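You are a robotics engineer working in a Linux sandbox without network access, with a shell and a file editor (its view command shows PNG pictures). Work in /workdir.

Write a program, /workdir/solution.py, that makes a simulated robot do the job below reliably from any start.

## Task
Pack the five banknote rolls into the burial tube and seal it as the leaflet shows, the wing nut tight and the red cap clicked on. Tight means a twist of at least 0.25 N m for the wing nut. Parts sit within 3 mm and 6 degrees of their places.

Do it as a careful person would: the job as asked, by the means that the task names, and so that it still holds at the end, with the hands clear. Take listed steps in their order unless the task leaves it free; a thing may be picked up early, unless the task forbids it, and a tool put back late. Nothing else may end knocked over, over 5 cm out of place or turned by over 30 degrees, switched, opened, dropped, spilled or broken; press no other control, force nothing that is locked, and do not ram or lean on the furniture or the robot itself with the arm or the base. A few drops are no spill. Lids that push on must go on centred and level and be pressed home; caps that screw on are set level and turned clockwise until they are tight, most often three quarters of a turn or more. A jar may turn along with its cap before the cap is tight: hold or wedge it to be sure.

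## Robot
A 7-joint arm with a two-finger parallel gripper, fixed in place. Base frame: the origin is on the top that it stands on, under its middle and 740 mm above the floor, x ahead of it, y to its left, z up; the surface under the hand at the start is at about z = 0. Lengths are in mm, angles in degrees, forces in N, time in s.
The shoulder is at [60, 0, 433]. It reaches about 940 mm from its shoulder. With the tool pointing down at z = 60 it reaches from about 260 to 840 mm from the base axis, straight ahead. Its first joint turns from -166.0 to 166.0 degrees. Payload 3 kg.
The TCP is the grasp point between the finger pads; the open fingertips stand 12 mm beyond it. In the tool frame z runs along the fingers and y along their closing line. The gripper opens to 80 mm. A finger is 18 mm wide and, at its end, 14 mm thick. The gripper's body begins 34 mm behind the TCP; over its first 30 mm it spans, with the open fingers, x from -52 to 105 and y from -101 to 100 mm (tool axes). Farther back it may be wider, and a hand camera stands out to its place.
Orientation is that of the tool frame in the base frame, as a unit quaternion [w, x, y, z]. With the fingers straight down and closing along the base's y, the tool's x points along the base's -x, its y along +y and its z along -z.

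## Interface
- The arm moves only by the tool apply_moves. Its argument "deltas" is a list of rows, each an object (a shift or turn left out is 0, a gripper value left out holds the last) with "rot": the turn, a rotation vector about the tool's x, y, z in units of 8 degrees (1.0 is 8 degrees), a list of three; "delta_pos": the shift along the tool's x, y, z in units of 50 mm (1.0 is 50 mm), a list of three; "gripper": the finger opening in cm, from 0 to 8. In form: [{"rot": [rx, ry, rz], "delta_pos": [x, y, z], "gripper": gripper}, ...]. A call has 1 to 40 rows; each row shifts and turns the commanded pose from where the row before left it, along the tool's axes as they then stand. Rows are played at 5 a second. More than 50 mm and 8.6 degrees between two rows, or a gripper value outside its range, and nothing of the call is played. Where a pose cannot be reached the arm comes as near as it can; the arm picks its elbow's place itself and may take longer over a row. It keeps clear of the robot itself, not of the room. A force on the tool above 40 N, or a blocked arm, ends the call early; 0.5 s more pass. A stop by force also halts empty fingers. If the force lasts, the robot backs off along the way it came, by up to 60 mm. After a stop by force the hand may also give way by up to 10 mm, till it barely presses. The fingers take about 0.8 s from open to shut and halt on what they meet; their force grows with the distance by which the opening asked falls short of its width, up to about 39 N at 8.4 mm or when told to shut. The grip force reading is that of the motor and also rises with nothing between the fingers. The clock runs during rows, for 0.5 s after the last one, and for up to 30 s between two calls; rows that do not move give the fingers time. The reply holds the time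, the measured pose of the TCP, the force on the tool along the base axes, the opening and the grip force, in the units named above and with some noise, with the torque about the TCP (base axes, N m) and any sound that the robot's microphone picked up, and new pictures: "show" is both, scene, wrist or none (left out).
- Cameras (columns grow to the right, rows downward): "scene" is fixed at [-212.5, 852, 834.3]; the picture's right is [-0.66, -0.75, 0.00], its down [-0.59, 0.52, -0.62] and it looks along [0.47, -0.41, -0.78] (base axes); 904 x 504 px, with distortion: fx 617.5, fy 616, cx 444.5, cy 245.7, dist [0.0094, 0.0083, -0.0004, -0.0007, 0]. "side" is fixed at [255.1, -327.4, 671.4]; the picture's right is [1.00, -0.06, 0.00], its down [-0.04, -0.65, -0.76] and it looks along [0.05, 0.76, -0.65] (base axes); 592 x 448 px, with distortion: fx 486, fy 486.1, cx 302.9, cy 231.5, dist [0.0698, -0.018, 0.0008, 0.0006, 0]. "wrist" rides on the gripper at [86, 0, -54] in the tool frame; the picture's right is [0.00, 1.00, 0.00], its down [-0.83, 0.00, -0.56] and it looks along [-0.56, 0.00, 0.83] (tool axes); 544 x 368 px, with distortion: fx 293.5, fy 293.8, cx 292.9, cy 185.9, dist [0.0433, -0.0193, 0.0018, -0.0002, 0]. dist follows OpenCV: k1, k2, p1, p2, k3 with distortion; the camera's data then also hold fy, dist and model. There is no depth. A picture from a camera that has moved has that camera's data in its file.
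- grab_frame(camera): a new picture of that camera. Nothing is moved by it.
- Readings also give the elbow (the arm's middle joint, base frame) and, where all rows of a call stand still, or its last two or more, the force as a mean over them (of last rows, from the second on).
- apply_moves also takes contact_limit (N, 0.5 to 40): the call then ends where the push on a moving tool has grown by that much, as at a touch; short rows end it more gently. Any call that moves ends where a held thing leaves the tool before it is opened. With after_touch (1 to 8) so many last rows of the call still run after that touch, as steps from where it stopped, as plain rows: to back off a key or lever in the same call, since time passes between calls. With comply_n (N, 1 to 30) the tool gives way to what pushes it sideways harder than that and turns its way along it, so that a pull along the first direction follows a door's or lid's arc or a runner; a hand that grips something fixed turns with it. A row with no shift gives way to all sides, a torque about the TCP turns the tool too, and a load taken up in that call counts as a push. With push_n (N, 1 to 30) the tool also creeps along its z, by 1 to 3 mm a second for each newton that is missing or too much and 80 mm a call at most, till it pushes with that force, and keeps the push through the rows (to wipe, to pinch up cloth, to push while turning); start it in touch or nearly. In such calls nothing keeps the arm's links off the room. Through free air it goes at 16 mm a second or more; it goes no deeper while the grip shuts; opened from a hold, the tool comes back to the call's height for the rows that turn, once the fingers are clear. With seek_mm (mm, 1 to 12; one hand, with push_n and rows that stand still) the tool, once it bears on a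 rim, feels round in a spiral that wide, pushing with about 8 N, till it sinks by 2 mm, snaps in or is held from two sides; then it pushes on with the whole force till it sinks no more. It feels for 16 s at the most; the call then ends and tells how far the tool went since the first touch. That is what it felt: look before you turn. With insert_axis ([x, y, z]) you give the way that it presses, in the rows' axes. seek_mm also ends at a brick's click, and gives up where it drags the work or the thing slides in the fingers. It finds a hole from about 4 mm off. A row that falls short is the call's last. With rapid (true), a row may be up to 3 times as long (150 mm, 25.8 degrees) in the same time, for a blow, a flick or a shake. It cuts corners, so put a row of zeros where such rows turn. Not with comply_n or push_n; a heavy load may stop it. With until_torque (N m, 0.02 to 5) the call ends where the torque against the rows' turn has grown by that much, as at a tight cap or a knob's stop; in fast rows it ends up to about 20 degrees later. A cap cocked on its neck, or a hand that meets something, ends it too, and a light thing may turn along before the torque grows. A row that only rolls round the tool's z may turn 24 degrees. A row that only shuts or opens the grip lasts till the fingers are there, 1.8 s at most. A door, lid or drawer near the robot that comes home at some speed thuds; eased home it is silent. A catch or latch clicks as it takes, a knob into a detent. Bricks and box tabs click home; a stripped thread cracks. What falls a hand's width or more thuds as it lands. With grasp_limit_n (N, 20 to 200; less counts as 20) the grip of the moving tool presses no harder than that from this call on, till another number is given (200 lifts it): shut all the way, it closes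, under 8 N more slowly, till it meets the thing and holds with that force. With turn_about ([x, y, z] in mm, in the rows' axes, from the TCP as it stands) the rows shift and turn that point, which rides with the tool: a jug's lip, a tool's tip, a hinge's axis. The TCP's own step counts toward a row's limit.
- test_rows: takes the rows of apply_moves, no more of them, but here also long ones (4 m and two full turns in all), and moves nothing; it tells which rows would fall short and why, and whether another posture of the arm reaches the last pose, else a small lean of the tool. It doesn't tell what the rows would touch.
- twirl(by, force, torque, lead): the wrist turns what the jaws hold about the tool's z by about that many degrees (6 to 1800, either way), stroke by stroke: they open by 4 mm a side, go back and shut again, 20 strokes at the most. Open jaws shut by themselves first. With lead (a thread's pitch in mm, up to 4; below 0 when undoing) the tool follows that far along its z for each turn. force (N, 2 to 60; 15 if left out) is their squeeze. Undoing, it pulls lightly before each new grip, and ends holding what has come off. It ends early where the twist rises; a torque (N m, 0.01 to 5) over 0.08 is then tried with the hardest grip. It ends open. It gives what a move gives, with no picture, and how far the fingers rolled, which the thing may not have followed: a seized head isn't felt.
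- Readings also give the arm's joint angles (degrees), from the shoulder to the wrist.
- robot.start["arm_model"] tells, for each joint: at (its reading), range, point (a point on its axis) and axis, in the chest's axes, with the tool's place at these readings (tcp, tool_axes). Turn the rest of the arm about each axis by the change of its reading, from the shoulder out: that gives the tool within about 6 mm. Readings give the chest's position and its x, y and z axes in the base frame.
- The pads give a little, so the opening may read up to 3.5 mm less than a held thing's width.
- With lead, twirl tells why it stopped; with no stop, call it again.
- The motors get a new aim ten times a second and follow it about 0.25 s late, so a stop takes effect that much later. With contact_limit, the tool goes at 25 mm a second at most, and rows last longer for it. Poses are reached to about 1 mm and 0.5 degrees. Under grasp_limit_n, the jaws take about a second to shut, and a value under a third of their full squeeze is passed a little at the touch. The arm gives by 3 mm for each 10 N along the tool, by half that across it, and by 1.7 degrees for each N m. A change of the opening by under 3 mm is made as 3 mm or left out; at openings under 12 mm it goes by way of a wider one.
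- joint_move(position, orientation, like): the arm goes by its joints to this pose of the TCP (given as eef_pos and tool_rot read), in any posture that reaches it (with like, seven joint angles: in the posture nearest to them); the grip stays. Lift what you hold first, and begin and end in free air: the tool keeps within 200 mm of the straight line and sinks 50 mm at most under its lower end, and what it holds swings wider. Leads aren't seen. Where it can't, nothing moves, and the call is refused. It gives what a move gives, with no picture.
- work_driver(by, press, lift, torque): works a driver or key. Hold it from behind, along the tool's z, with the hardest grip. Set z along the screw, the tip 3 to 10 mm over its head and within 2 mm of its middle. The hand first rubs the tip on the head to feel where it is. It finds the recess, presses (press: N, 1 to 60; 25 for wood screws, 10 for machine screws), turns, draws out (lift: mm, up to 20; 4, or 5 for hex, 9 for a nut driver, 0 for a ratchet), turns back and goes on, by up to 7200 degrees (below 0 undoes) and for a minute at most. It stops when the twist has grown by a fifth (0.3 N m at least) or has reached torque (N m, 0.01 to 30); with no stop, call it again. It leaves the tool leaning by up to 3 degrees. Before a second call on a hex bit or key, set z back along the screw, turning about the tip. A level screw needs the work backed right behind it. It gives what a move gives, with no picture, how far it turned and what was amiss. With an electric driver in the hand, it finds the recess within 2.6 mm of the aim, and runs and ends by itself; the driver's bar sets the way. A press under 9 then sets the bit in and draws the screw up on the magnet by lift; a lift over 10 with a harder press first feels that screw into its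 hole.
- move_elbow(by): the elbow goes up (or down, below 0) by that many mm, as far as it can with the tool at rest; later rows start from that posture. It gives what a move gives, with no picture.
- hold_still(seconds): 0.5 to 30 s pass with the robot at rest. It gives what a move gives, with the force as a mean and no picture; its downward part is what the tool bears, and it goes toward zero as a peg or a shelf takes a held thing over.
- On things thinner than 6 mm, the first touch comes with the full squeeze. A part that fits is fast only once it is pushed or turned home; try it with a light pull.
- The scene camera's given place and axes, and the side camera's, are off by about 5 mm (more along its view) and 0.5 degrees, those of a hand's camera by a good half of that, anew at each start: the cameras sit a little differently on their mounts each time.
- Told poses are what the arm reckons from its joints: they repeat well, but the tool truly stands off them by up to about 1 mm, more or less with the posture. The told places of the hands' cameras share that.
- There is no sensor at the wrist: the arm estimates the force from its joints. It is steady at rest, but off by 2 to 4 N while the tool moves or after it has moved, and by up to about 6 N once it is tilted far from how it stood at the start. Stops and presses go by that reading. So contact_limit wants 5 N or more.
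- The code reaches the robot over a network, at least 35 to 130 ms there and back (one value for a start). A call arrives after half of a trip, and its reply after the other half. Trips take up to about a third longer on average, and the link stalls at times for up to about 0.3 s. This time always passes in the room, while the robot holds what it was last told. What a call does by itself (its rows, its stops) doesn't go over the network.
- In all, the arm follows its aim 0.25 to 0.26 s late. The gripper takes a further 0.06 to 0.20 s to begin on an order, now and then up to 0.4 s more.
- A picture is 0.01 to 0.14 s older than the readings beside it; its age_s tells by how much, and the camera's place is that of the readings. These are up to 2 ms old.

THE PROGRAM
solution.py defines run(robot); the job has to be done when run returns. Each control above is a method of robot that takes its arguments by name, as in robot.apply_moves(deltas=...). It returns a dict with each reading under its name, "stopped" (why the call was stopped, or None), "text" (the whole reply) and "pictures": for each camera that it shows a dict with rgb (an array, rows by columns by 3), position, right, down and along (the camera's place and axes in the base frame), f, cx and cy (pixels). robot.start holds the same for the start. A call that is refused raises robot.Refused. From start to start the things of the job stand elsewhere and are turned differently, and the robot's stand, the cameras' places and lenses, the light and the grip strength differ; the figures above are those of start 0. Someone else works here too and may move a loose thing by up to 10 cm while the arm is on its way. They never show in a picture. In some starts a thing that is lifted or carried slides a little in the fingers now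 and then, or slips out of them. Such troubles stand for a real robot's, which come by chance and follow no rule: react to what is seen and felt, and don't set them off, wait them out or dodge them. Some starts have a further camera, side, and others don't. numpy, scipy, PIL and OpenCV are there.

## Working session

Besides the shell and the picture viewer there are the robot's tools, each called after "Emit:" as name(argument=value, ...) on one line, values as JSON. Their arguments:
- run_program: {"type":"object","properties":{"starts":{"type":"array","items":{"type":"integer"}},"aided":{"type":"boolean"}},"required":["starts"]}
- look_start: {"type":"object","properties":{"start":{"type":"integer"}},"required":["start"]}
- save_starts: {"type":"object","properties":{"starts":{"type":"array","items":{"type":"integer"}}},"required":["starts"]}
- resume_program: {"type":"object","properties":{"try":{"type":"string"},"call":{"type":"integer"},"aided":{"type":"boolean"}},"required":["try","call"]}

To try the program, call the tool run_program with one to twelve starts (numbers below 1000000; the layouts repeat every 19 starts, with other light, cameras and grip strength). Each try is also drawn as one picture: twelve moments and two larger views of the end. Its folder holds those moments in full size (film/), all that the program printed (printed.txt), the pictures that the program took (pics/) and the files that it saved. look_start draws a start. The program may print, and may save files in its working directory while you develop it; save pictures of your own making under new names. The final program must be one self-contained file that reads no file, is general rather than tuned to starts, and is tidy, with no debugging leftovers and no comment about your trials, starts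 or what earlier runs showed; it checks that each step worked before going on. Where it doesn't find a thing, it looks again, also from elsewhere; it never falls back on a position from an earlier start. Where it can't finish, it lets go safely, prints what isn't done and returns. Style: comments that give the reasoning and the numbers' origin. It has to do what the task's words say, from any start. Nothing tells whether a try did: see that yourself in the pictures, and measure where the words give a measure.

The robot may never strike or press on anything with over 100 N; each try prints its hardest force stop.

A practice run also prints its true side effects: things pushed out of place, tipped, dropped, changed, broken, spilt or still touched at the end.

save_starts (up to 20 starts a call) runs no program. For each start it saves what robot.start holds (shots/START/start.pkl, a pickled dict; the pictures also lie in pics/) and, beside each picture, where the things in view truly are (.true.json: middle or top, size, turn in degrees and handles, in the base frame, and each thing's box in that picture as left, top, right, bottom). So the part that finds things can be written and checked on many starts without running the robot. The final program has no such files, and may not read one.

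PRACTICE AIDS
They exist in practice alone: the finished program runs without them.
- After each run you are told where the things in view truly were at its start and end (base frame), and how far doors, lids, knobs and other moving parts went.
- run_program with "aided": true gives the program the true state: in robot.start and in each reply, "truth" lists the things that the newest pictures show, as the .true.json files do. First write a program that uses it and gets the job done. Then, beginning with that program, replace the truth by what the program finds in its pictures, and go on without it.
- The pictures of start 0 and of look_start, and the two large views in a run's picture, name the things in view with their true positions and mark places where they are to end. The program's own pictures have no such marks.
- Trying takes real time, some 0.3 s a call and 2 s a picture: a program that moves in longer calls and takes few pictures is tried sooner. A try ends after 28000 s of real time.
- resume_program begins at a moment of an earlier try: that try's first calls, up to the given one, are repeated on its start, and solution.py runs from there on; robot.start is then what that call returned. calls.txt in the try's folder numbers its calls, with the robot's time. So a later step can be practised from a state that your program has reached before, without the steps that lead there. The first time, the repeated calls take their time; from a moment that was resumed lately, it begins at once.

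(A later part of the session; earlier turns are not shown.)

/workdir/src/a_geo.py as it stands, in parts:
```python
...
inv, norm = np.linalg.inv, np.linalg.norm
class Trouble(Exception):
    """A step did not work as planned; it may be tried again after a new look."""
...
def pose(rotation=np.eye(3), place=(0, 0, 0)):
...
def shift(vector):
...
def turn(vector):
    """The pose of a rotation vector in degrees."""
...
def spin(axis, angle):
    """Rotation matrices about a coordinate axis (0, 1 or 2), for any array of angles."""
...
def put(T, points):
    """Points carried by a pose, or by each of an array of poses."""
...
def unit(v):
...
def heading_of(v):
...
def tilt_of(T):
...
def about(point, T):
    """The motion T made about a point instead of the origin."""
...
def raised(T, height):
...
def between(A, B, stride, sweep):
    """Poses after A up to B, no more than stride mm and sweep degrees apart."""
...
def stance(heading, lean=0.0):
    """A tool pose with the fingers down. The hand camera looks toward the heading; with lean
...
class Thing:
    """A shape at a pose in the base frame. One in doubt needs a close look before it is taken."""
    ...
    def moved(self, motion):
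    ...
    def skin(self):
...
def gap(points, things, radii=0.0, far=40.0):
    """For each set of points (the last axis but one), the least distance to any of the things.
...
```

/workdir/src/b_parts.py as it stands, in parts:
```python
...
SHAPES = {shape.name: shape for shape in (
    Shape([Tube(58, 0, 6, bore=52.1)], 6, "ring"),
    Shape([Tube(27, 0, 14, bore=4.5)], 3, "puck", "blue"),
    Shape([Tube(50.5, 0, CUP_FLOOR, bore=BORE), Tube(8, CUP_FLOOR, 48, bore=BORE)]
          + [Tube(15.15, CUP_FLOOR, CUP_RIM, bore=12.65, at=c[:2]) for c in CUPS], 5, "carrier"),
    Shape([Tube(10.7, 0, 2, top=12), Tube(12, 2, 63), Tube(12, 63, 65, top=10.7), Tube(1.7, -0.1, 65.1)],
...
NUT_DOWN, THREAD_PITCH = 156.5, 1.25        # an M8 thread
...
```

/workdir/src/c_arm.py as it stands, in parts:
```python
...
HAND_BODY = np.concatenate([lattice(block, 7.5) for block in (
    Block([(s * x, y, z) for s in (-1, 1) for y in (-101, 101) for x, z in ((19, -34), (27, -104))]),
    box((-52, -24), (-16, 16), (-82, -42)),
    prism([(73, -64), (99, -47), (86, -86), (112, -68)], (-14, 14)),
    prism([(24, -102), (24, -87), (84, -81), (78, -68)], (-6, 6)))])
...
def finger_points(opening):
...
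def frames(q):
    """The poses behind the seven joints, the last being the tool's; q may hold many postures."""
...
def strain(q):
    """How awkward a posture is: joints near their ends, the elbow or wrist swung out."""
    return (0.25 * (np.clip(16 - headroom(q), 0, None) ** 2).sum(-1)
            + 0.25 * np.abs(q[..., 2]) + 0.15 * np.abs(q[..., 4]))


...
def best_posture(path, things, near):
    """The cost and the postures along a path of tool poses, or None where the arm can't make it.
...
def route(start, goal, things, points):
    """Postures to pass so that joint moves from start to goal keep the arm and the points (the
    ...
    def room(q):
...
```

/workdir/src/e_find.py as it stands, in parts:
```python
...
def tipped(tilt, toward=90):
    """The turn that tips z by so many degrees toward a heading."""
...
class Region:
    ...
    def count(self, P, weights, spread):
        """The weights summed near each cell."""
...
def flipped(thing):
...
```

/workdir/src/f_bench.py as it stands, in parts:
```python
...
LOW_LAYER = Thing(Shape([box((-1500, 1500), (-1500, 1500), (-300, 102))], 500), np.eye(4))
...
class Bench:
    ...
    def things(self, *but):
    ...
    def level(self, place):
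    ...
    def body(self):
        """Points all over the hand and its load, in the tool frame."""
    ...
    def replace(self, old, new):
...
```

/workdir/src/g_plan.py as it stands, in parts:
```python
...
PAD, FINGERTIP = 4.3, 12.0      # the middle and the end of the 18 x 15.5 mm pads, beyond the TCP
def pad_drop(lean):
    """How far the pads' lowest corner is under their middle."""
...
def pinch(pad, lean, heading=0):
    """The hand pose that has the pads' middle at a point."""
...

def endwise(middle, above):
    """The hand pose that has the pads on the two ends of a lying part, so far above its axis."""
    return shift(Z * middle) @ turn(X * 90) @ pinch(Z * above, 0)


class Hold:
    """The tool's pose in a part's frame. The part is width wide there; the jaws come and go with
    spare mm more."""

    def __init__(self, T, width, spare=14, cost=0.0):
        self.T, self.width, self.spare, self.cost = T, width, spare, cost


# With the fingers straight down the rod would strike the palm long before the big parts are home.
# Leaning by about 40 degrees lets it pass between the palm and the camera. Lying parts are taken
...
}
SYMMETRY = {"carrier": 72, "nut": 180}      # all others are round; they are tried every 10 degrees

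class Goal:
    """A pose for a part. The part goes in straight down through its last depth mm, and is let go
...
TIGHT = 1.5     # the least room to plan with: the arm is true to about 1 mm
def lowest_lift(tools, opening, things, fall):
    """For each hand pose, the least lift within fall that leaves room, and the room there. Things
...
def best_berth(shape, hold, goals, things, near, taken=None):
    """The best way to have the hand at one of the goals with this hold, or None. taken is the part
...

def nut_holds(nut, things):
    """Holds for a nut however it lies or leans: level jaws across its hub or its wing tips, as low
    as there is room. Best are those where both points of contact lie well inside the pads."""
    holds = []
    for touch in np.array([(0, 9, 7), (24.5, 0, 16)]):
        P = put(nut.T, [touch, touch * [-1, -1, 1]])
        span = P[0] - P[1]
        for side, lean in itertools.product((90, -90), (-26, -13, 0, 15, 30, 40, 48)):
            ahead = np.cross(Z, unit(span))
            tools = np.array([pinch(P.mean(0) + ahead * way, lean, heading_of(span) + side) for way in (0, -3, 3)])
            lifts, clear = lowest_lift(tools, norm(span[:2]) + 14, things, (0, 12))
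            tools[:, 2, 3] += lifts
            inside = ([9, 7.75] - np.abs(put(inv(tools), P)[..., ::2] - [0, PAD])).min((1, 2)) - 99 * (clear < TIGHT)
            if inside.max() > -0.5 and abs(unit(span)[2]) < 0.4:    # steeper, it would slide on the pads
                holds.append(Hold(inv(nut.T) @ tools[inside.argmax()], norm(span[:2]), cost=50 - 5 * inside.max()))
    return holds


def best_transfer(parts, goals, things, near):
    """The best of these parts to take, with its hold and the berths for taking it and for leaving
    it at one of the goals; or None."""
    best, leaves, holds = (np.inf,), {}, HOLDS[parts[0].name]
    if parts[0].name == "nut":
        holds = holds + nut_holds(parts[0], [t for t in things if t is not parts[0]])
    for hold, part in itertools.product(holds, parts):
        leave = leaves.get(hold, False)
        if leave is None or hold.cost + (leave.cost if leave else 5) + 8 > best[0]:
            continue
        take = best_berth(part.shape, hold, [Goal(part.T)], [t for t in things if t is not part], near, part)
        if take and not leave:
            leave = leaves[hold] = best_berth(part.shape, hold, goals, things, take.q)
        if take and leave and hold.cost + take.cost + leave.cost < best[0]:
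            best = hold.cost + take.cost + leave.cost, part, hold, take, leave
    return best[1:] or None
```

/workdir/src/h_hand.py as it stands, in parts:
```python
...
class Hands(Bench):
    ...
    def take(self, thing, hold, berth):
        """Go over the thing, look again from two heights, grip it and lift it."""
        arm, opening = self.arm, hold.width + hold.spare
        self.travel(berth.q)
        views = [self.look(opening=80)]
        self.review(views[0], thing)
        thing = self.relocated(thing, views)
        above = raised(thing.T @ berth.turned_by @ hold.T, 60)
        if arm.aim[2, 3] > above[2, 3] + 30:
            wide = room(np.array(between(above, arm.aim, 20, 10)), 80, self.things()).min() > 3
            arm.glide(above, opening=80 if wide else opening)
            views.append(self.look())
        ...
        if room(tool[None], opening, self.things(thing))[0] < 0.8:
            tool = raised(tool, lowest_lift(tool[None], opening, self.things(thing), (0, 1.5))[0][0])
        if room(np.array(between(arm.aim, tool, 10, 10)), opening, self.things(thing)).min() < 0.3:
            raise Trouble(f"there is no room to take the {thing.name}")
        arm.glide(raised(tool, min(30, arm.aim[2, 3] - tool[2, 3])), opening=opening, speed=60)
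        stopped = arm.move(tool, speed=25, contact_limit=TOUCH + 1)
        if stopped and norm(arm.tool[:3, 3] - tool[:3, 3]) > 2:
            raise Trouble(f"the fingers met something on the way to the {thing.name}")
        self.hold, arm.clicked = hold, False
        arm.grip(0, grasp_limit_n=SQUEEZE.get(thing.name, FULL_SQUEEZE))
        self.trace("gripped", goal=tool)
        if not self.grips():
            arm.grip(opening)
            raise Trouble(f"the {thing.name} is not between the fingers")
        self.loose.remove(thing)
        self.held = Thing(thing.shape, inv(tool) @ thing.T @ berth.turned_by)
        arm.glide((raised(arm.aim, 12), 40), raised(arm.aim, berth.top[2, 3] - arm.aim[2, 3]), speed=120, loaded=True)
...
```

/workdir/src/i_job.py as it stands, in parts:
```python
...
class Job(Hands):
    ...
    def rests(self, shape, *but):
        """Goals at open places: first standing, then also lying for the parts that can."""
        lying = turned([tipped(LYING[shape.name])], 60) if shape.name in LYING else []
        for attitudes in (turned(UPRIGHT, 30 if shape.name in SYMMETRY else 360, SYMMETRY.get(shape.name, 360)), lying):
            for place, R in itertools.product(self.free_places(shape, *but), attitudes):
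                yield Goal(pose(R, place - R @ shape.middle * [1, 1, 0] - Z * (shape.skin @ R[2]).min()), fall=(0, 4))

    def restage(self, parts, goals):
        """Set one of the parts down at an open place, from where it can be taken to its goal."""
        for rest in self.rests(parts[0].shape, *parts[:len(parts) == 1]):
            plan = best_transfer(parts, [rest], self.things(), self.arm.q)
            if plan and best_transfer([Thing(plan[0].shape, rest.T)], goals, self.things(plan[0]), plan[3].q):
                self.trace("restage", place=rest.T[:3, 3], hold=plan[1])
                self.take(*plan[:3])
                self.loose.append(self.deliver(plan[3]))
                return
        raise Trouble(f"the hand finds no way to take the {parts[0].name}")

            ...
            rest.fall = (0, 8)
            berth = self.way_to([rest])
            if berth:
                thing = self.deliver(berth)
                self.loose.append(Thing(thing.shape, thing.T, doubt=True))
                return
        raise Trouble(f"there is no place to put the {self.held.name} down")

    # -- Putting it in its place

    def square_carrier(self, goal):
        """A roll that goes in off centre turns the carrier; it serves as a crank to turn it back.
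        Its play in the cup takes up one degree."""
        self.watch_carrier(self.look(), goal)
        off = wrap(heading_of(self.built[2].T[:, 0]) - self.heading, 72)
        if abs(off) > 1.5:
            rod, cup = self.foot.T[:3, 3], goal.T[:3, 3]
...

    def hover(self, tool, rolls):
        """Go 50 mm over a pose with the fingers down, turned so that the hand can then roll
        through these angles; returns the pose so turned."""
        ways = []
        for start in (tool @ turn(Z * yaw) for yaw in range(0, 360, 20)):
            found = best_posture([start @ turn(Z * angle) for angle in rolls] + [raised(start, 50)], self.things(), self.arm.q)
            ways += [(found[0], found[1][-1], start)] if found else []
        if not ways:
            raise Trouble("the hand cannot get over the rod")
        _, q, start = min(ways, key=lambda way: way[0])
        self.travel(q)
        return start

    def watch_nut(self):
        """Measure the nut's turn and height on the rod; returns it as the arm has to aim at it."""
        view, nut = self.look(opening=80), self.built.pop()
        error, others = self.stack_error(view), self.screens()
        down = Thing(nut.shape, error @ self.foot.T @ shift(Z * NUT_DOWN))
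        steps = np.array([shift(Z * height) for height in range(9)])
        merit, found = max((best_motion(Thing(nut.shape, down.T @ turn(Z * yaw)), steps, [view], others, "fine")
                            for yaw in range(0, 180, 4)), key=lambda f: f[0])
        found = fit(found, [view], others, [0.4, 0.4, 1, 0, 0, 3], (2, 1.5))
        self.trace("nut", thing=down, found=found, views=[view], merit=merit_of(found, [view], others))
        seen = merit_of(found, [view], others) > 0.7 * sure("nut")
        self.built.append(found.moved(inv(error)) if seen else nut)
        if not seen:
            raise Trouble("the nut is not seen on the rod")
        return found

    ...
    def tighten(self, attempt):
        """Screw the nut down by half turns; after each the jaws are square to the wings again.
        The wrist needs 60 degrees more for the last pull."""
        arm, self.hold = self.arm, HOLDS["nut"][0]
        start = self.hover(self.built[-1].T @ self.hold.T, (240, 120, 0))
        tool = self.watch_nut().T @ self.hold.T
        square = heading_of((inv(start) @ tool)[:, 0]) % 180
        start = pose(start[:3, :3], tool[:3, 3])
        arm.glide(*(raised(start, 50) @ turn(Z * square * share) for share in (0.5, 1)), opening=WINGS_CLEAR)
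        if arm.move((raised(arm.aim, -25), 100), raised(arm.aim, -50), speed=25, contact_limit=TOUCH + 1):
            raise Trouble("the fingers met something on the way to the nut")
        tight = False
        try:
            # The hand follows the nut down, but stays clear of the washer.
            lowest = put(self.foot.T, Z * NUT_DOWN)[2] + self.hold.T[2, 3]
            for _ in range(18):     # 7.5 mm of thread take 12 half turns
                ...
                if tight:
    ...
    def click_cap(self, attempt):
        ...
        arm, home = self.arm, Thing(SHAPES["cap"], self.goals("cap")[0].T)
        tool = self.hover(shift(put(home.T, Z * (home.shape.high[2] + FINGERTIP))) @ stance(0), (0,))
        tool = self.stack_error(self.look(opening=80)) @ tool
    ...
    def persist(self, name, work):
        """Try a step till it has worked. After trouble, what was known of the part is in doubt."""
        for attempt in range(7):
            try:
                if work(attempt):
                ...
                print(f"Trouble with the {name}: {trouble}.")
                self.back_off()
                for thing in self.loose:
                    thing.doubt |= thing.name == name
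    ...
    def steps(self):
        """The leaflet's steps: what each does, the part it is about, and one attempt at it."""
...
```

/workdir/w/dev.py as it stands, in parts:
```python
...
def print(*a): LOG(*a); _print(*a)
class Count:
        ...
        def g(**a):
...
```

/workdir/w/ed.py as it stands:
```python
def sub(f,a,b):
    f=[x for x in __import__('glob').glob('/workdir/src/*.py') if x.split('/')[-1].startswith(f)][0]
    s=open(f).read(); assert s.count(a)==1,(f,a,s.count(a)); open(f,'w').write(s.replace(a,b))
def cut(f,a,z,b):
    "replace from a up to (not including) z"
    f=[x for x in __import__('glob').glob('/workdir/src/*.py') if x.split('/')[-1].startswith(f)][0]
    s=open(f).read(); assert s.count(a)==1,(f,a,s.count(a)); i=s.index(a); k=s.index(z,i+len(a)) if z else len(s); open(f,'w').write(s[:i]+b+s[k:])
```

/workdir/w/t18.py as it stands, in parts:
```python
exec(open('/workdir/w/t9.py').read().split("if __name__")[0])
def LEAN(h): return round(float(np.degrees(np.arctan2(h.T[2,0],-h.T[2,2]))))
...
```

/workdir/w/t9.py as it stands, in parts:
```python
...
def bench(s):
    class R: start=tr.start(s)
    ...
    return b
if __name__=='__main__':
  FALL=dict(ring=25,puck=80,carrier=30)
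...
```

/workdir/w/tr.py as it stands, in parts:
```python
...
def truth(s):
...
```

View /workdir/w/m.png

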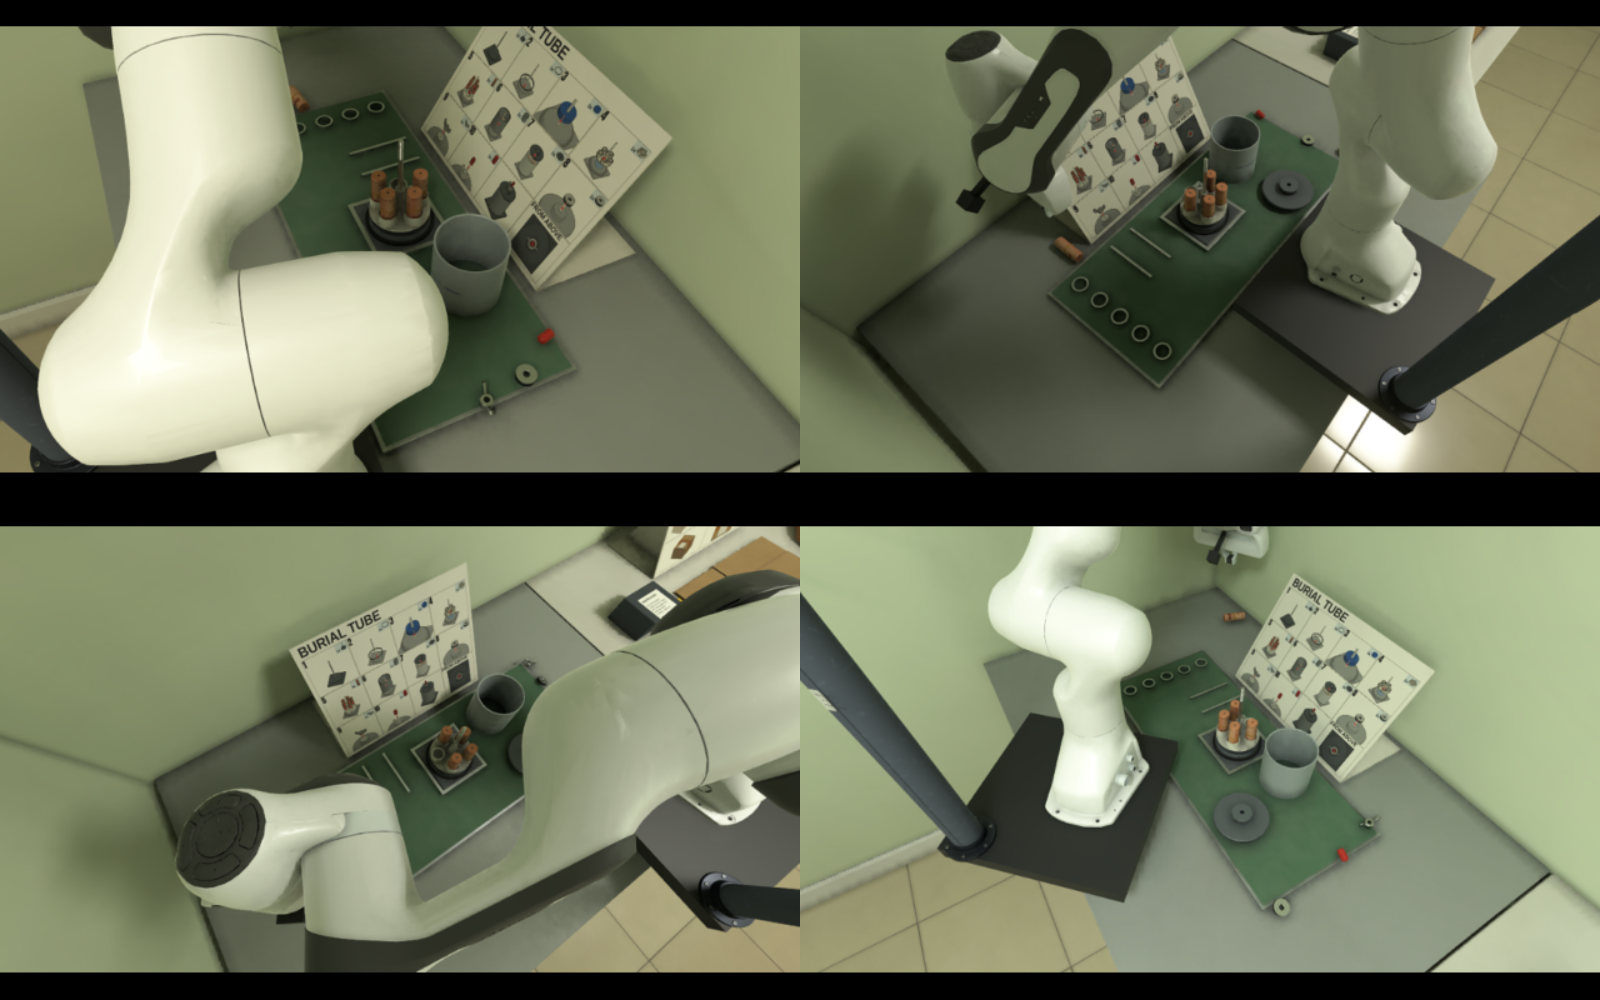

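```bash
cd /workdir; export OMP_NUM_THREADS=1 OPENBLAS_NUM_THREADS=1; cp -r src w/src_017; cat > w/e1.py <<'E'
exec(open('/workdir/w/ed.py').read())
cut('g','def endwise(','class Hold:','')
cut('g','# With the fingers straight down the rod','SYMMETRY =','''def lying_holds(width, length, stations):
    """Holds that only serve to lay a lying part down elsewhere: across it at these stations, with
    the hand upright or leaning toward either end as far as the table allows, or on its two ends."""
    across = [Hold(pinch((rise * np.sign(a), 0, z), a), width, 13, 20 + 0.3 * abs(abs(a) - 90) + 3 * rise)
              for a in (62, 76, 90, 105, 120, 133, -48, -62, -76, -90, -104, -116) for z in stations
              for least in [max(0, pad_drop(a - 90 * np.sign(a)) + 2 - width / 2)] for rise in (least, least + 2.5)
              if (z - length / 2) * (90 - abs(a)) >= 0]
    return across + [Hold(shift(Z * length / 2) @ turn(X * 90) @ pinch(Z * rise, 0, heading), length, 13, 55 + 2 * rise)
                     for heading in (0, 180) for rise in (2.5, 5)]


# With the fingers straight down the rod would strike the palm long before the big parts are home.
# Leaning by about 40 degrees lets it pass between the palm and the camera. Lying parts are taken
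# with the hand leaning one way, so that it leans the other way once they stand.
STEEP = (38, 43, 47)
HOLDS = {
    "ring": [Hold(pinch((0, y, pad_drop(a) - 2), a), 6, 16) for a in STEEP + (0, 20, -20) for y in (-55, 55)],
    "puck": [Hold(pinch((2, 0, pad_drop(a) + z), a), 54, cost=4 * z)
             for a in STEEP + (0, 10, 20, 30, -10, -20, -28) for z in (2, 5)],
    "carrier": [Hold(pinch((1, 0, 42), a, heading), 16) for a in STEEP[:2] + (0,) for heading in range(0, 72, 12)],
    "roll": [Hold(pinch((2 * np.sign(a), 0, 57 if abs(a) < 40 else 52), a), 24, 13, 0.2 * abs(a))
             for a in (12, 24, 34, 44, 62, 0, -28, -43, -52)] + lying_holds(24, 65, (32.5, 12, 53)),
    "pipe": [Hold(pinch((0, y, 104), a), 3, 16) for a in STEEP[:2] + (0, -20) for y in (-53.6, 53.6)],
    "lid": [Hold(pinch((1, 0, pad_drop(a) + 18), a), 43, 12) for a in STEEP[:2] + (0, 20, -20)],
    "washer": [Hold(pinch((0, 0, pad_drop(a) + 1.6), a), 30, cost=0.5 * abs(a)) for a in (0, 10, -10, 20, -20, 30)],
    "nut": [Hold(pinch((0, 0, pad_drop(0) + 1.6), 0), 18)],
    "cap": [Hold(pinch((6 * np.sign(a), 0, 15), a), 15, cost=0.3 * abs(a)) for a in (-43, -50, -58, 62, 70)]
    + [Hold(pinch((0, 0, 20), 0), 15)] + lying_holds(15, 23, (11.5,)),
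}
''')
cut('g','def best_transfer(',None,'''class Choice:
    """The ways to take one of some like parts, each worked out when it is first needed. Holds that
    have led to trouble (shunned) are used only if the others are much worse."""

    def __init__(self, parts, things, near, shunned=()):
        holds = HOLDS[parts[0].name]
        if parts[0].name == "nut":
            holds = holds + nut_holds(parts[0], [t for t in things if t is not parts[0]])
        self.costs = {hold: hold.cost + 60 * shunned.count(hold) for hold in holds}
        self.parts, self.things, self.near, self.takes = parts, things, near, {}

    def take(self, part, hold):
        if (part, hold) not in self.takes:
            others = [t for t in self.things if t is not part]
            self.takes[part, hold] = best_berth(part.shape, hold, [Goal(part.T)], others, self.near, part)
        return self.takes[part, hold]

    def transfer(self, goals):
        """The best part to take, its hold, and the berths for taking it and for leaving it at one
        of the goals; or None."""
        best, leaves = (np.inf,), {}
        for hold, part in itertools.product(sorted(self.costs, key=self.costs.get), self.parts):
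            cost, leave = self.costs[hold], leaves.get(hold, False)
            if leave is None or cost + (leave.cost if leave else 5) + 8 > best[0]:
                continue
            take = self.take(part, hold)
            if take and not leave:
                others = [t for t in self.things if t is not part]
                leave = leaves[hold] = best_berth(part.shape, hold, goals, others, take.q)
            if take and leave and cost + take.cost + leave.cost < best[0]:
                best = cost + take.cost + leave.cost, part, hold, take, leave
        return best[1:] or None
''')
cut('i','    def restage(self','    # -- Putting it in its place','''    def stopover(self, shape, plan_for, goals, *but):
        """What plan_for makes of the first rest from which the part can be taken to its goal;
        failing that, of the first rest that it can reach at all."""
        fallback = None
        for rest in self.rests(shape, *but):
            plan = plan_for([rest])
            if plan and Choice([Thing(shape, rest.T)], self.things(*but), self.arm.q).transfer(goals):
                return plan
            fallback = fallback or plan
        return fallback

    def fetch(self, name):
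        """Take a part in a hold that gets it to its place; returns the berth there. If there is no
        such hold, the part is first set down at an open place."""
        for _ in range(3):
            parts, goals = self.find(name), self.goals(name)
            choice = Choice(parts, self.things(), self.arm.q, self.shunned)
            plan = choice.transfer(goals)
            if plan:
                self.trace("plan " + name, hold=plan[1], take=plan[2].cost, leave=plan[3].cost)
                self.take(*plan[:3])
                return plan[3]
            plan = self.stopover(SHAPES[name], choice.transfer, goals, *parts[:len(parts) == 1])
            if not plan:
                break
            self.trace("restage", place=plan[3].goal.T[:3, 3], hold=plan[1], take=plan[2].cost, leave=plan[3].cost)
            self.take(*plan[:3])
            self.loose.append(self.deliver(plan[3]))
        raise Trouble(f"the hand finds no way to put the {name} in its place")

    def way_to(self, goals):
        """A berth at one of the goals for the load as it sits in the hand now, or None."""
        return best_berth(self.held.shape, Hold(inv(self.held.T), self.hold.width), goals, self.things(), self.arm.q)

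    def set_aside(self):
        """Put the load down at an open place."""
        berth = self.stopover(self.held.shape, self.way_to, self.goals(self.held.name))
        if not berth:
            raise Trouble(f"there is no place to put the {self.held.name} down")
        thing = self.deliver(berth)
        self.loose.append(Thing(thing.shape, thing.T, doubt=True))

''')
sub('i','fall=(0, 4))','fall=(0, 8))')
sub('i','''        for attempt in range(7):
            try:''','''        self.shunned = []
        for attempt in range(7):
            try:''')
sub('i','''                self.back_off()
''','''                self.shunned.append(self.hold)
                self.back_off()
''')
sub('h','''        arm, opening = self.arm, hold.width + hold.spare
''','''        arm, opening, self.hold = self.arm, hold.width + hold.spare, hold
''')
sub('h','self.hold, arm.clicked = hold, False','arm.clicked = False')
sub('c','''            + 0.25 * np.abs(q[..., 2]) + 0.15 * np.abs(q[..., 4]))''','''            + 0.25 * np.abs(q[..., 2]) + 0.15 * np.abs(q[..., 4]) + np.clip(np.abs(q[..., 4]) - 110, 0, None))''')
E
python3 w/e1.py
cat > w/po.py <<'E'
# plan-only harness
exec(open('/workdir/w/t9.py').read().split("if __name__")[0])
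def LEAN(h): return round(float(np.degrees(np.arctan2(h.T[2,0],-h.T[2,2]))))
def NAME(t): return t.name or [k for k,v in globals().items() if v is t.shape][:1]
def blame(tool,op,things):
    return [(NAME(t),round(float(gap(put(tool,HAND_BODY),[t])),1),round(float(gap(put(tool,finger_points(op)),[t])),1)) for t in things if room(tool[None],op,[t])[0]<5]
class PO(Job):
    out=''; jitter=0
    def say(s,x): s.out+=x
    def goto(s,q): s.arm.q=q; s.arm.tool=s.arm.aim=frames(q)[6]
    def travel(s,q):
        t0=time.time(); r=route(s.arm.q,q,s.things()+[LOW_LAYER],s.body()); s.goto(q)
        if len(r)>2 or time.time()-t0>3: s.say(f'[route {len(r)} {time.time()-t0:.0f}s]')
    def find(s,name):
        return [t for t in s.loose if t.name==name]
    def trace(s,what,hold=None,take=0,leave=0,**d):
        if hold: s.say(f" {'RE' if what=='restage' else ''}{LEAN(hold)}{'e' if hold.cost>=55 and s.part!='nut' else ''} c{take:.0f}/{leave:.0f}")
    def take(s,thing,hold,berth):
        s.hold=hold; s.arm.width=80; s.travel(berth.q); s.loose.remove(thing); s.arm.width=hold.width
        s.held=Thing(thing.shape,inv(hold.T)).moved(about(Z*PAD,pose(turn(s.rng.normal(0,[.3,1,.3])*s.jitter)[:3,:3],s.rng.normal(0,[1,.3,1])*s.jitter)))
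    def deliver(s,berth):
        s.travel(berth.q); g=berth.goal; seat=g.T@berth.turned_by@inv(s.held.T); depth=g.depth or g.fall[1]
        way=[raised(seat,max(berth.top[2,3]-seat[2,3],depth+12)),raised(seat,depth+8)]
        if room(np.array(between(*way,10,10)),s.arm.width,s.things()).min()<0: raise Trouble('no room bring')
        (lift,),(clear,)=lowest_lift(seat[None],s.hold.width+8,s.things(),g.fall)
        if clear<0 and g.depth: raise Trouble(f'no room lower {blame(raised(seat,lift),s.hold.width+8,s.things())}')
        if lift>1: s.say(f' f{lift:.0f}')
        sh=s.held.shape; s.held=None; s.arm.width=80; return Thing(sh,g.T@berth.turned_by)
    def confirm(s,t): s.built.append(t); return True
    def back_off(s): pass
    def tighten(s,a):
        s.built[-1]=Thing(SHAPES['nut'],s.foot.T@shift(Z*NUT_DOWN)); s.hover(s.built[-1].T@HOLDS['nut'][0].T,(240,120,0)); s.say(f' h{strain(s.arm.q):.0f}'); return True
    def click_cap(s,a):
        s.hover(shift(put(s.built[-1].T,Z*35))@stance(0),(0,)); s.say(f' h{strain(s.arm.q):.0f}'); return True
def scene(s,flip,seed=0):
    b=bench(s); b.__class__=PO; b.rng=np.random.default_rng(seed); b.shunned=[]
    b.loose=[flipped(t) if flip and tilt_of(t.T)>45 and t.name in('roll','cap') else t for t in b.loose]
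    b.loose=[t for t in b.loose if t.name!='nut' or tilt_of(t.T)<45]+[Thing(t.shape,pose(R,t.middle*[1,1,0]-R@t.shape.middle*[1,1,0]+Z*(b.level(t.middle)-(t.shape.skin@R[2]).min()))) for t in b.loose if t.name=='nut' and tilt_of(t.T)>=45 for R in [tipped(126,heading_of(t.T[:,2])+180*flip)]]
    return b
def play(b,only=None):
    global print
    _p=print; print=lambda x: b.say(' !'+x.split(': ',1)[-1])
    try:
        for what,name,work in b.steps():
            b.part=name; t0=time.time()
            if not any(t.name==name for t in b.loose) and what.startswith('put') or only and name not in only:
                if what.startswith('put'):
                    b.built.append(Thing(SHAPES[name],b.goals(name)[0].T)); b.loose=[t for t in b.loose if t is not ([x for x in b.loose if x.name==name]+[0])[0]]
                continue
            b.say('; '+name+'L'*any(t.name==name and tilt_of(t.T)>45 for t in b.loose))
            try: b.persist(name,work)
            except Trouble as e:
                b.say(' FAIL'); b.held=None
                if what.startswith('put'): b.built.append(Thing(SHAPES[name],b.goals(name)[0].T)); b.loose=[t for t in b.loose if t is not ([x for x in b.loose if x.name==name]+[0])[0]]
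            if time.time()-t0>10: b.say(f' ({time.time()-t0:.0f}s)')
    finally: print=_p
    return b.out
if __name__=='__main__':
    for a in sys.argv[1:]:
        s=int(a.rstrip('f')); b=scene(s,a.endswith('f')); t0=time.time(); print(a,play(b),f'T{time.time()-t0:.0f}',flush=True)
E
(timeout 560 python3 w/po.py 0 1 2 3 7 8 > w/o1.txt 2>&1 &  timeout 560 python3 w/po.py 0f 3f 7f 8f 11 11f > w/o2.txt 2>&1; wait); cat w/o1.txt w/o2.txt
```

```text
0 ; ring 38 c27/37 f18; puck 38 c17/34 f51 (13s); carrier 43 c12/10 f10; rollL 12 c10/27 f1; rollL 24 c17/33 (10s); rollL 24 c23/23; rollL 62 c37/18; rollL -62 c19/39 f7; pipe 43 c24/11 f1; lid 38 c14/20; washer 10 c15/13; nut 48 c15/17; nut h8; capL -43 c31/26; cap h0 T84
1 ; ring 38 c31/39 f18; puck 38 c54/38 f54; carrier 43 c10/18 f11; rollL 62 c10/44 (16s); rollL 34 c12/25; rollL -76 c18/37 f7; rollL !the hand finds no way to put the roll in its place. !the hand finds no way to put the roll in its place. !the hand finds no way to put the roll in its place. !the hand finds no way to put the roll in its place. !the hand finds no way to put the roll in its place. !the hand finds no way to put the roll in its place. !the hand finds no way to put the roll in its place. FAIL; pipe 43 c25/6; lid 43 c10/10; washer 20 c10/14; nut 30 c21/13; nut h49; capL 90 c25/20 f2; cap h36 T71
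2 ; ring 43 c17/20 f18; puck RE-10 c86/24[route 3 0s] 38 c14/39 f54 (32s); carrier 43 c12/17 f11; rollL 62 c22/43 (20s); rollL 44 c14/34 (15s); rollL 24 c18/17; rollL 24 c15/16; rollL -48 c100/62 f11; pipe 43 c19/5; lid 43 c9/10; washer 20 c10/17; nut 30 c20/14; nut h65; capL 62 c34/23; cap h57 T113
3 ; ring 43 c13/19 f18; puck RE-10 c91/31[route 3 0s][route 3 1s] 38 c16/39 f54 (20s); carrier 43 c10/14 f10; rollL 44 c11/86 f11 (12s); rollL 44 c22/28 (15s); rollL 24 c12/18; rollL 24 c15/12; rollL -48 c61/58 f11; pipe 43 c19/7; lid 43 c14/11; washer 30 c13/13; nutL !the hand finds no way to put the nut in its place. !the hand finds no way to put the nut in its place. !the hand finds no way to put the nut in its place. !the hand finds no way to put the nut in its place. !the hand finds no way to put the nut in its place. !the hand finds no way to put the nut in its place. !the hand finds no way to put the nut in its place. FAIL; nut h67; capL 62 c27/22; cap !the hand cannot get over the rod. !the hand cannot get over the rod. !the hand cannot get over the rod. !the hand cannot get over the rod. !the hand cannot get over the rod. !the hand cannot get over the rod. !the hand cannot get over the rod. FAIL T90
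7 ; ring 38 c29/37 f18; puck 38 c11/35 f54; carrier 43 c12/10 f10; rollL 12 c13/27 f1; rollL 24 c17/34; rollL 24 c24/23; rollL -62 c21/30; rollL RE105 c42/53 -43 c29/37 f11; pipe 43 c21/11 f1; lid 38 c14/20; washer 10 c18/13; nut 0 c33/11; nut h8; capL -43 c19/24; cap h0 T66
8 ; ring 43 c20/18 f18; puck 38 c18/35 f51 (12s); carrier 43 c9/10 f10; rollL 12 c10/40; rollL -28 c20/26; rollL 24 c18/25; rollL -52 c23/21; rollL RE90 c17/44 f2 62 c13/38 f10; pipe 43 c13/10 f1; lid 38 c15/18; washer 20 c17/11; nut 0 c12/10; nut h5; capL -43 c32/25; cap h1 T69
0f ; ring 38 c27/37 f18; puck 38 c17/34 f51 (12s); carrier 43 c12/10 f10; rollL 12 c10/27 f1; rollL 24 c17/33 (10s); rollL 24 c23/23; rollL -52 c23/19; rollL RE-104 c21/79 f8 -43 c32/37 f11; pipe 43 c21/11 f1; lid 38 c14/20; washer 10 c15/13; nut 48 c15/17; nut h8; capL 90 c22/34 f2; cap h0 T86
3f ; ring 43 c13/19 f18; puck RE-10 c91/31[route 3 0s][route 3 1s] 38 c16/39 f54 (20s); carrier 43 c10/14 f10; rollL 44 c11/86 f11 (14s); rollL 44 c22/28 (17s); rollL 24 c12/18; rollL 24 c15/12; rollL RE-90 c28/41[route 3 0s] f4 -48 c32/59 f11; pipe 43 c18/7; lid 43 c14/11; washer 30 c13/13; nutL -78 c36/34; nut h67; capL 90 c32/23 f2; cap !the hand cannot get over the rod. !the hand cannot get over the rod. !the hand cannot get over the rod. !the hand cannot get over the rod. !the hand cannot get over the rod. !the hand cannot get over the rod. !the hand cannot get over the rod. FAIL T104
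7f ; ring 38 c29/37 f18; puck 38 c11/35 f54; carrier 43 c12/10 f10; rollL 12 c13/27 f1; rollL 24 c17/34; rollL 24 c24/23; rollL -52 c21/19; rollL -62 c19/28 f7; pipe 43 c24/11 f1; lid 38 c14/20; washer 10 c18/13; nut 0 c33/11; nut h8; capL 90 c77/40 f2; cap h0 T64
8f ; ring 43 c20/18 f18; puck 38 c18/35 f51 (12s); carrier 43 c9/10 f10; rollL 12 c10/40 (11s); rollL -28 c20/26; rollL 24 c18/25; rollL -52 c35/20; rollL 90 c16/28; pipe 43 c19/10 f1; lid 38 c15/18; washer 20 c17/11; nut 0 c12/10; nut h5; capL -43 c32/27; cap h1 T73
11 ; ring 43 c16/18 f18; puck 38 c45/35 f51; carrier 43 c9/16 f10; rollL 62 c17/31 (16s); rollL 44 c14/58; rollL 24 c20/16; rollL 90 c17/24; rollL RE76 c24/30[route 3 0s] 12 c18/19 f2 (12s); pipe 43 c10/6; lid 43 c13/10; washer 30 c14/14; nut 30 c15/13; nut h65; capL 90 c32/26 f2; cap h57 T75
11f ; ring 43 c16/18 f18; puck 38 c45/35 f51; carrier 43 c9/16 f10; rollL 62 c17/31 (17s); rollL 44 c14/58; rollL 24 c20/16; rollL 62 c29/25; rollL RE105 c27/26 -48 c90/65 f11 (10s); pipe 43 c18/6; lid 43 c13/10; washer 30 c16/14; nut 30 c15/13; nut h65; capL -43 c31/24; cap h57 T77
```

```bash
cd /workdir; export OMP_NUM_THREADS=1 OPENBLAS_NUM_THREADS=1; cat > w/t28.py <<'E'
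exec(open('/workdir/w/po.py').read().split("if __name__=='__main__':\n    for a")[0])
b=scene(1,0); B=inv(b.board.T)
for t in b.loose: print(t.name,t.middle,put(B,t.middle),round(tilt_of(t.T)),(B@t.T)[:3,2], round(float(gap(t.skin,b.things(t,b.table,b.board))),1))
print([ (t['name'],t['centre'],t['tilt'],t['yaw']) for t in tr.truth(1) if 'roll' in t['name']])
b=scene(3,0); B=inv(b.board.T)
for t in b.loose: print(t.name,t.middle,put(B,t.middle),round(tilt_of(t.T)),(B@t.T)[:3,2], round(float(gap(t.skin,b.things(t,b.table,b.board))),1))
print([ (t['name'],t['centre'],t['tilt'],t['yaw']) for t in tr.truth(3) if 'nut' in t['name']])
E
python3 w/t28.py
```

```text
ring [ 352. -197.   17.] [ 70.31 159.1   17.  ] 0 [0. 0. 1.] 0.0
puck [ 168. -153.   15.] [-90.92  60.1   15.  ] 0 [0. 0. 1.] 25.3
carrier [255. -85.  32.] [-77.48 169.71  32.  ] 0 [0. 0. 1.] 32.9
roll [ 493.   -231.     11.93] [194.05 234.76  11.93] 90 [ 1.   -0.09  0.  ] 10.1
roll [437.  -91.   40.6] [ 55.46 294.16  40.6 ] 0 [0. 0. 1.] -0.2
roll [ 568.   -177.     11.93] [208.9  325.98  11.93] 90 [1.   0.03 0.  ] 40.0
roll [420.  -16.   40.6] [ -9.6  335.17  40.6 ] 0 [0. 0. 1.] 12.4
pipe [  96. -444.   63.] [  63.94 -196.58   63.  ] 0 [0. 0. 1.] 31.6
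lid [  11.   -329.     23.75] [ -77.48 -175.36   23.75] 0 [0. 0. 1.] 30.0
washer [  69.  -563.    12.5] [ 128.99 -299.81   12.5 ] 0 [0. 0. 1.] 40.0
nut [ -23.   -498.     18.65] [  17.98 -318.91   18.65] 0 [0. 0. 1.] 40.0
cap [ -58.   -566.      7.36] [  41.31 -391.74    7.36] 90 [-0.72  0.69  0.  ] 33.8
[('roll carrier', [255.0, -85.0, 32.0], 0, -135.0), ('orange banknote roll', [493.0, -231.0, 12.0], 90, -140.0), ('orange banknote roll', [437.0, -91.0, 41.0], 0, -135.0), ('orange banknote roll', [568.0, -177.0, 12.0], 90, -133.0), ('orange banknote roll', [420.0, -16.0, 41.0], 0, 52.0)]
ring [388. 210.  17.] [ 70. 160.  17.] 0 [0. 0. 1.] 0.0
puck [236.  10.  15.] [-82. -40.  15.] 0 [0. 0. 1.] 16.4
carrier [240. 220.  32.] [-78. 170.  32.] 0 [0. 0. 1.] 39.5
roll [509.   302.    11.93] [191.   252.    11.93] 90 [-1.  0.  0.] 30.0
roll [357.  386.   40.6] [ 39.  336.   40.6] 0 [0. 0. 1.] 15.1
roll [294.  370.   40.6] [-24.  320.   40.6] 0 [0. 0. 1.] 5.7
roll [180.  371.   40.6] [-138.   321.    40.6] 0 [0. 0. 1.] 9.2
roll [240.  393.   40.6] [-78.  343.   40.6] 0 [0. 0. 1.] 24.2
pipe [ 388. -110.   63.] [  70. -160.   63.] 0 [0. 0. 1.] 36.2
lid [ 240.   -125.     23.75] [ -78.   -175.     23.75] 0 [0. 0. 1.] 35.8
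washer [ 290.  -297.    12.5] [ -28.  -347.    12.5] 0 [0. 0. 1.] 40.0
cap [ 433.   -293.     15.36] [ 115.   -343.     15.36] 90 [-0.17 -0.98  0.  ] 40.0
nut [ 197.   -329.     11.15] [-121.   -379.     11.15] 126 [-0.18  0.79 -0.59] 40.0
[('wing nut', [197.0, -329.0, 8.0], 126, 13.0)]
```

```bash
cd /workdir; export OMP_NUM_THREADS=1 OPENBLAS_NUM_THREADS=1; cat > w/e2.py <<'E'
exec(open('/workdir/w/ed.py').read())
cut('g','def lying_holds(','# With the fingers straight down','')
sub('g',' + lying_holds(24, 65, (32.5, 12, 53))','')
sub('g',' + lying_holds(15, 23, (11.5,))','')
cut('g','def nut_holds(','class Choice:','''def contacts(part):
    """Pairs of opposite points where the jaws can take a part however it lies, each with a cost."""
    if part.name == "nut":      # across the hub, or on the wing tips
        return [(put(part.T, [P, P * [-1, -1, 1]]), 50) for P in np.array([(0, 9, 7), (24.5, 0, 16)])]
    if abs(part.T[2, 2]) > 0.9 or part.name not in ("roll", "cap"):
        return []
    radius, length = part.shape.high[::2]
    across = np.outer([1, -1], radius * unit(np.cross(Z, part.T[:3, 2])))
    stations = (length / 2, 9, length - 9) if part.name == "roll" else (length / 2,)
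    return ([(put(part.T, Z * z) + across, 50 + 0.3 * abs(z - length / 2)) for z in stations]
            + [(put(part.T, [0 * Z, length * Z]) + Z * radius / 4, 80)])


def free_holds(part, things):
    """Holds for a part as it happens to lie: about level jaws, leaning either way, and as low as
    there is room. Best are those where both points of contact lie well inside the pads."""
    holds = []
    for (P, cost), side, lean in itertools.product(contacts(part), (90, -90), (-26, -13, 0, 15, 30, 40, 48)):
        span = P[0] - P[1]
        ahead, width = np.cross(Z, unit(span)), norm(span[:2])
        tools = np.array([pinch(P.mean(0) + ahead * way, lean, heading_of(span) + side) for way in (0, -3, 3)])
        lifts, clear = lowest_lift(tools, width + 13, things, (0, 12))
        tools[:, 2, 3] += lifts
        inside = ([9, 7.75] - np.abs(put(inv(tools), P)[..., ::2] - [0, PAD])).min((1, 2)) - 99 * (clear < TIGHT)
        if inside.max() > -0.5 and abs(unit(span)[2]) < 0.4:    # steeper, it would slide on the pads
            holds.append(Hold(inv(part.T) @ tools[inside.argmax()], width, 13, cost - 4 * inside.max()))
    return holds


''')
cut('g','    def __init__(self, parts, things, near, shunned',None,'''    def __init__(self, parts, things, near, shunned=()):
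        self.others = {part: [t for t in things if t is not part] for part in parts}
        self.ways = sorted(((hold.cost + 60 * shunned.count(hold), hold, part) for part in parts
                            for hold in HOLDS[part.name] + free_holds(part, self.others[part])), key=lambda way: way[0])
        self.near, self.takes = near, {}

    def take(self, part, hold):
        if (part, hold) not in self.takes:
            self.takes[part, hold] = best_berth(part.shape, hold, [Goal(part.T)], self.others[part], self.near, part)
        return self.takes[part, hold]

    def transfer(self, goals):
        """The best part to take, its hold, and the berths for taking it and for leaving it at one
        of the goals; or None."""
        best, leaves = (np.inf,), {}
        for cost, hold, part in self.ways:
            leave = leaves.get(hold, False)
            if leave is None or cost + (leave.cost if leave else 5) + 8 > best[0]:
                continue
            take = self.take(part, hold)
            if take and not leave:
                leave = leaves[hold] = best_berth(part.shape, hold, goals, self.others[part], take.q)
            if take and leave and cost + take.cost + leave.cost < best[0]:
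                best = cost + take.cost + leave.cost, part, hold, take, leave
        return best[1:] or None
''')
E
python3 w/e2.py; sed -i "s/{'e' if hold.cost>=55 and s.part!='nut' else ''}/{'e' if hold.width in (65,23) or hold.width>45 and s.part in ('nut','roll') else ''}{'' if hold in HOLDS[s.part] else '*'}/" w/po.py
cat > w/t28.py <<'E'
exec(open('/workdir/w/po.py').read().split("if __name__=='__main__':\n    for a")[0])
for s,n in((1,'roll'),(3,'nut')):
  for f in (0,1):
    b=scene(s,f); t=[t for t in b.loose if t.name==n][0]; t0=time.time(); c=Choice([t],b.things(),b.arm.q); print(s,f,time.time()-t0)
    print([(LEAN(h),round(h.width),round(k),(lambda x:x and round(x.cost))(c.take(t,h))) for k,h,_ in c.ways])
E
python3 w/t28.py
```

```text
1 0 0.4622163772583008
[(0, 24, 0, None), (12, 24, 2, None), (24, 24, 5, None), (-28, 24, 6, None), (34, 24, 7, None), (-43, 24, 9, None), (44, 24, 9, None), (-52, 24, 10, None), (62, 24, 12, None), (138, 24, 58, None), (-71, 65, 60, None), (-55, 65, 65, 31), (62, 65, 65, 75), (-43, 65, 66, 26), (-35, 65, 70, 42)]
1 1 0.41255617141723633
[(0, 24, 0, None), (12, 24, 2, None), (24, 24, 5, None), (-28, 24, 6, None), (34, 24, 7, None), (-43, 24, 9, None), (44, 24, 9, None), (-52, 24, 10, None), (62, 24, 12, None), (-42, 24, 58, None), (-58, 65, 60, None), (-13, 65, 65, 31), (53, 65, 65, 74), (-47, 65, 66, 26), (-19, 65, 70, 42)]
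3 0 0.11088371276855469
[(0, 18, 0, None), (-126, 48, 38, 56), (126, 48, 38, 48), (113, 48, 42, 97), (-96, 48, 43, None), (174, 48, 43, 43), (-111, 48, 43, 96), (100, 48, 43, 138), (-86, 48, 46, None), (166, 48, 46, 39), (156, 48, 47, 38), (-139, 48, 48, 50), (-152, 48, 49, 48), (141, 48, 49, 38)]
3 1 0.14731311798095703
[(0, 18, 0, None), (126, 48, 38, 54), (-126, 48, 38, 46), (-139, 48, 42, 95), (113, 48, 42, 50), (156, 48, 43, None), (-96, 48, 43, 35), (-78, 48, 43, 43), (141, 48, 43, 95), (-111, 48, 43, 38), (-152, 48, 43, 133), (100, 48, 43, 46), (-86, 48, 46, 39), (166, 48, 46, None)]
```

```bash
cd /workdir; export OMP_NUM_THREADS=1 OPENBLAS_NUM_THREADS=1; cat > w/e3.py <<'E'
exec(open('/workdir/w/ed.py').read())
cut('i','    def hover(self','    def watch_nut','''    def hover(self, tip, rolls, leans):
        """Go 50 mm over the pose that has the fingertips at a point, turned so that the hand can
        then roll through these angles, and leaning as little as the arm allows; returns that pose."""
        for lean in leans:
            ways = []
            for heading in range(0, 360, 10):
                start = shift(tip) @ stance(heading, lean) @ shift(-Z * FINGERTIP)
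                path = [start @ turn(Z * angle) for angle in rolls] + [raised(start, 50)]
                found = best_posture(path, self.things(), self.arm.q)
                ways += [(found[0], found[1][-1], start)] if found else []
            if ways:
                _, q, start = min(ways, key=lambda way: way[0])
                self.travel(q)
                return start
        raise Trouble("the hand cannot get over the rod")

''')
sub('i','start = self.hover(self.built[-1].T @ self.hold.T, (240, 120, 0))','start = self.hover(put(self.built[-1].T @ self.hold.T, Z * FINGERTIP), (240, 120, 0), [0])')
sub('i','tool = self.hover(shift(put(home.T, Z * (home.shape.high[2] + FINGERTIP))) @ stance(0), (0,))','tool = self.hover(put(home.T, Z * home.shape.high[2]), [0], (0, 4, 8, 12))')
E
python3 w/e3.py
python3 - <<'E'
s=open('/workdir/w/po.py').read()
s=s.replace("s.hover(s.built[-1].T@HOLDS['nut'][0].T,(240,120,0))","s.hover(put(s.built[-1].T@shift(Z*7.5)@HOLDS['nut'][0].T,Z*12),(240,120,0),[0])").replace("s.hover(shift(put(s.built[-1].T,Z*35))@stance(0),(0,)); s.say(f' h{strain(s.arm.q):.0f}')","T=s.hover(put(s.built[-1].T,Z*23),[0],(0,4,8,12)); s.say(f' h{strain(s.arm.q):.0f} l{180-tilt_of(T):.0f}')").replace("[tipped(126,heading_of(t.T[:,2])+180*flip)]","[spin(2,heading_of(t.T[:,2])+180*flip-90)@tipped(126)]")
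s=s.replace("print=lambda x: b.say(' !'+x.split(': ',1)[-1])","print=lambda x: b.say(' !'+x.split(': ',1)[-1].replace('the hand finds no way to put the','NOWAY').replace(' in its place.',''))")
s=s.replace("b=scene(s,a.endswith('f'));","b=scene(s,a.endswith('f')); b.jitter=float(os.environ.get('J',0));")
open('/workdir/w/po.py','w').write(s)
E
(timeout 3000 python3 w/po.py 1 2 3 4 5 6 9 10 12 13 14 15 16 17 18 0 7 8 11 > w/o1.txt 2>&1 &  J=1 timeout 3000 python3 w/po.py 1f 2f 3f 4f 5f 6f 9f 10f 12f 13f 14f 15f 16f 17f 18f 0f 7f 8f 11f > w/o2.txt 2>&1; wait); cat w/o1.txt w/o2.txt
```

```text
Still running in the background as job /tmp/bash_jobs.1000/1427e59c14dc (pid 6249).
```

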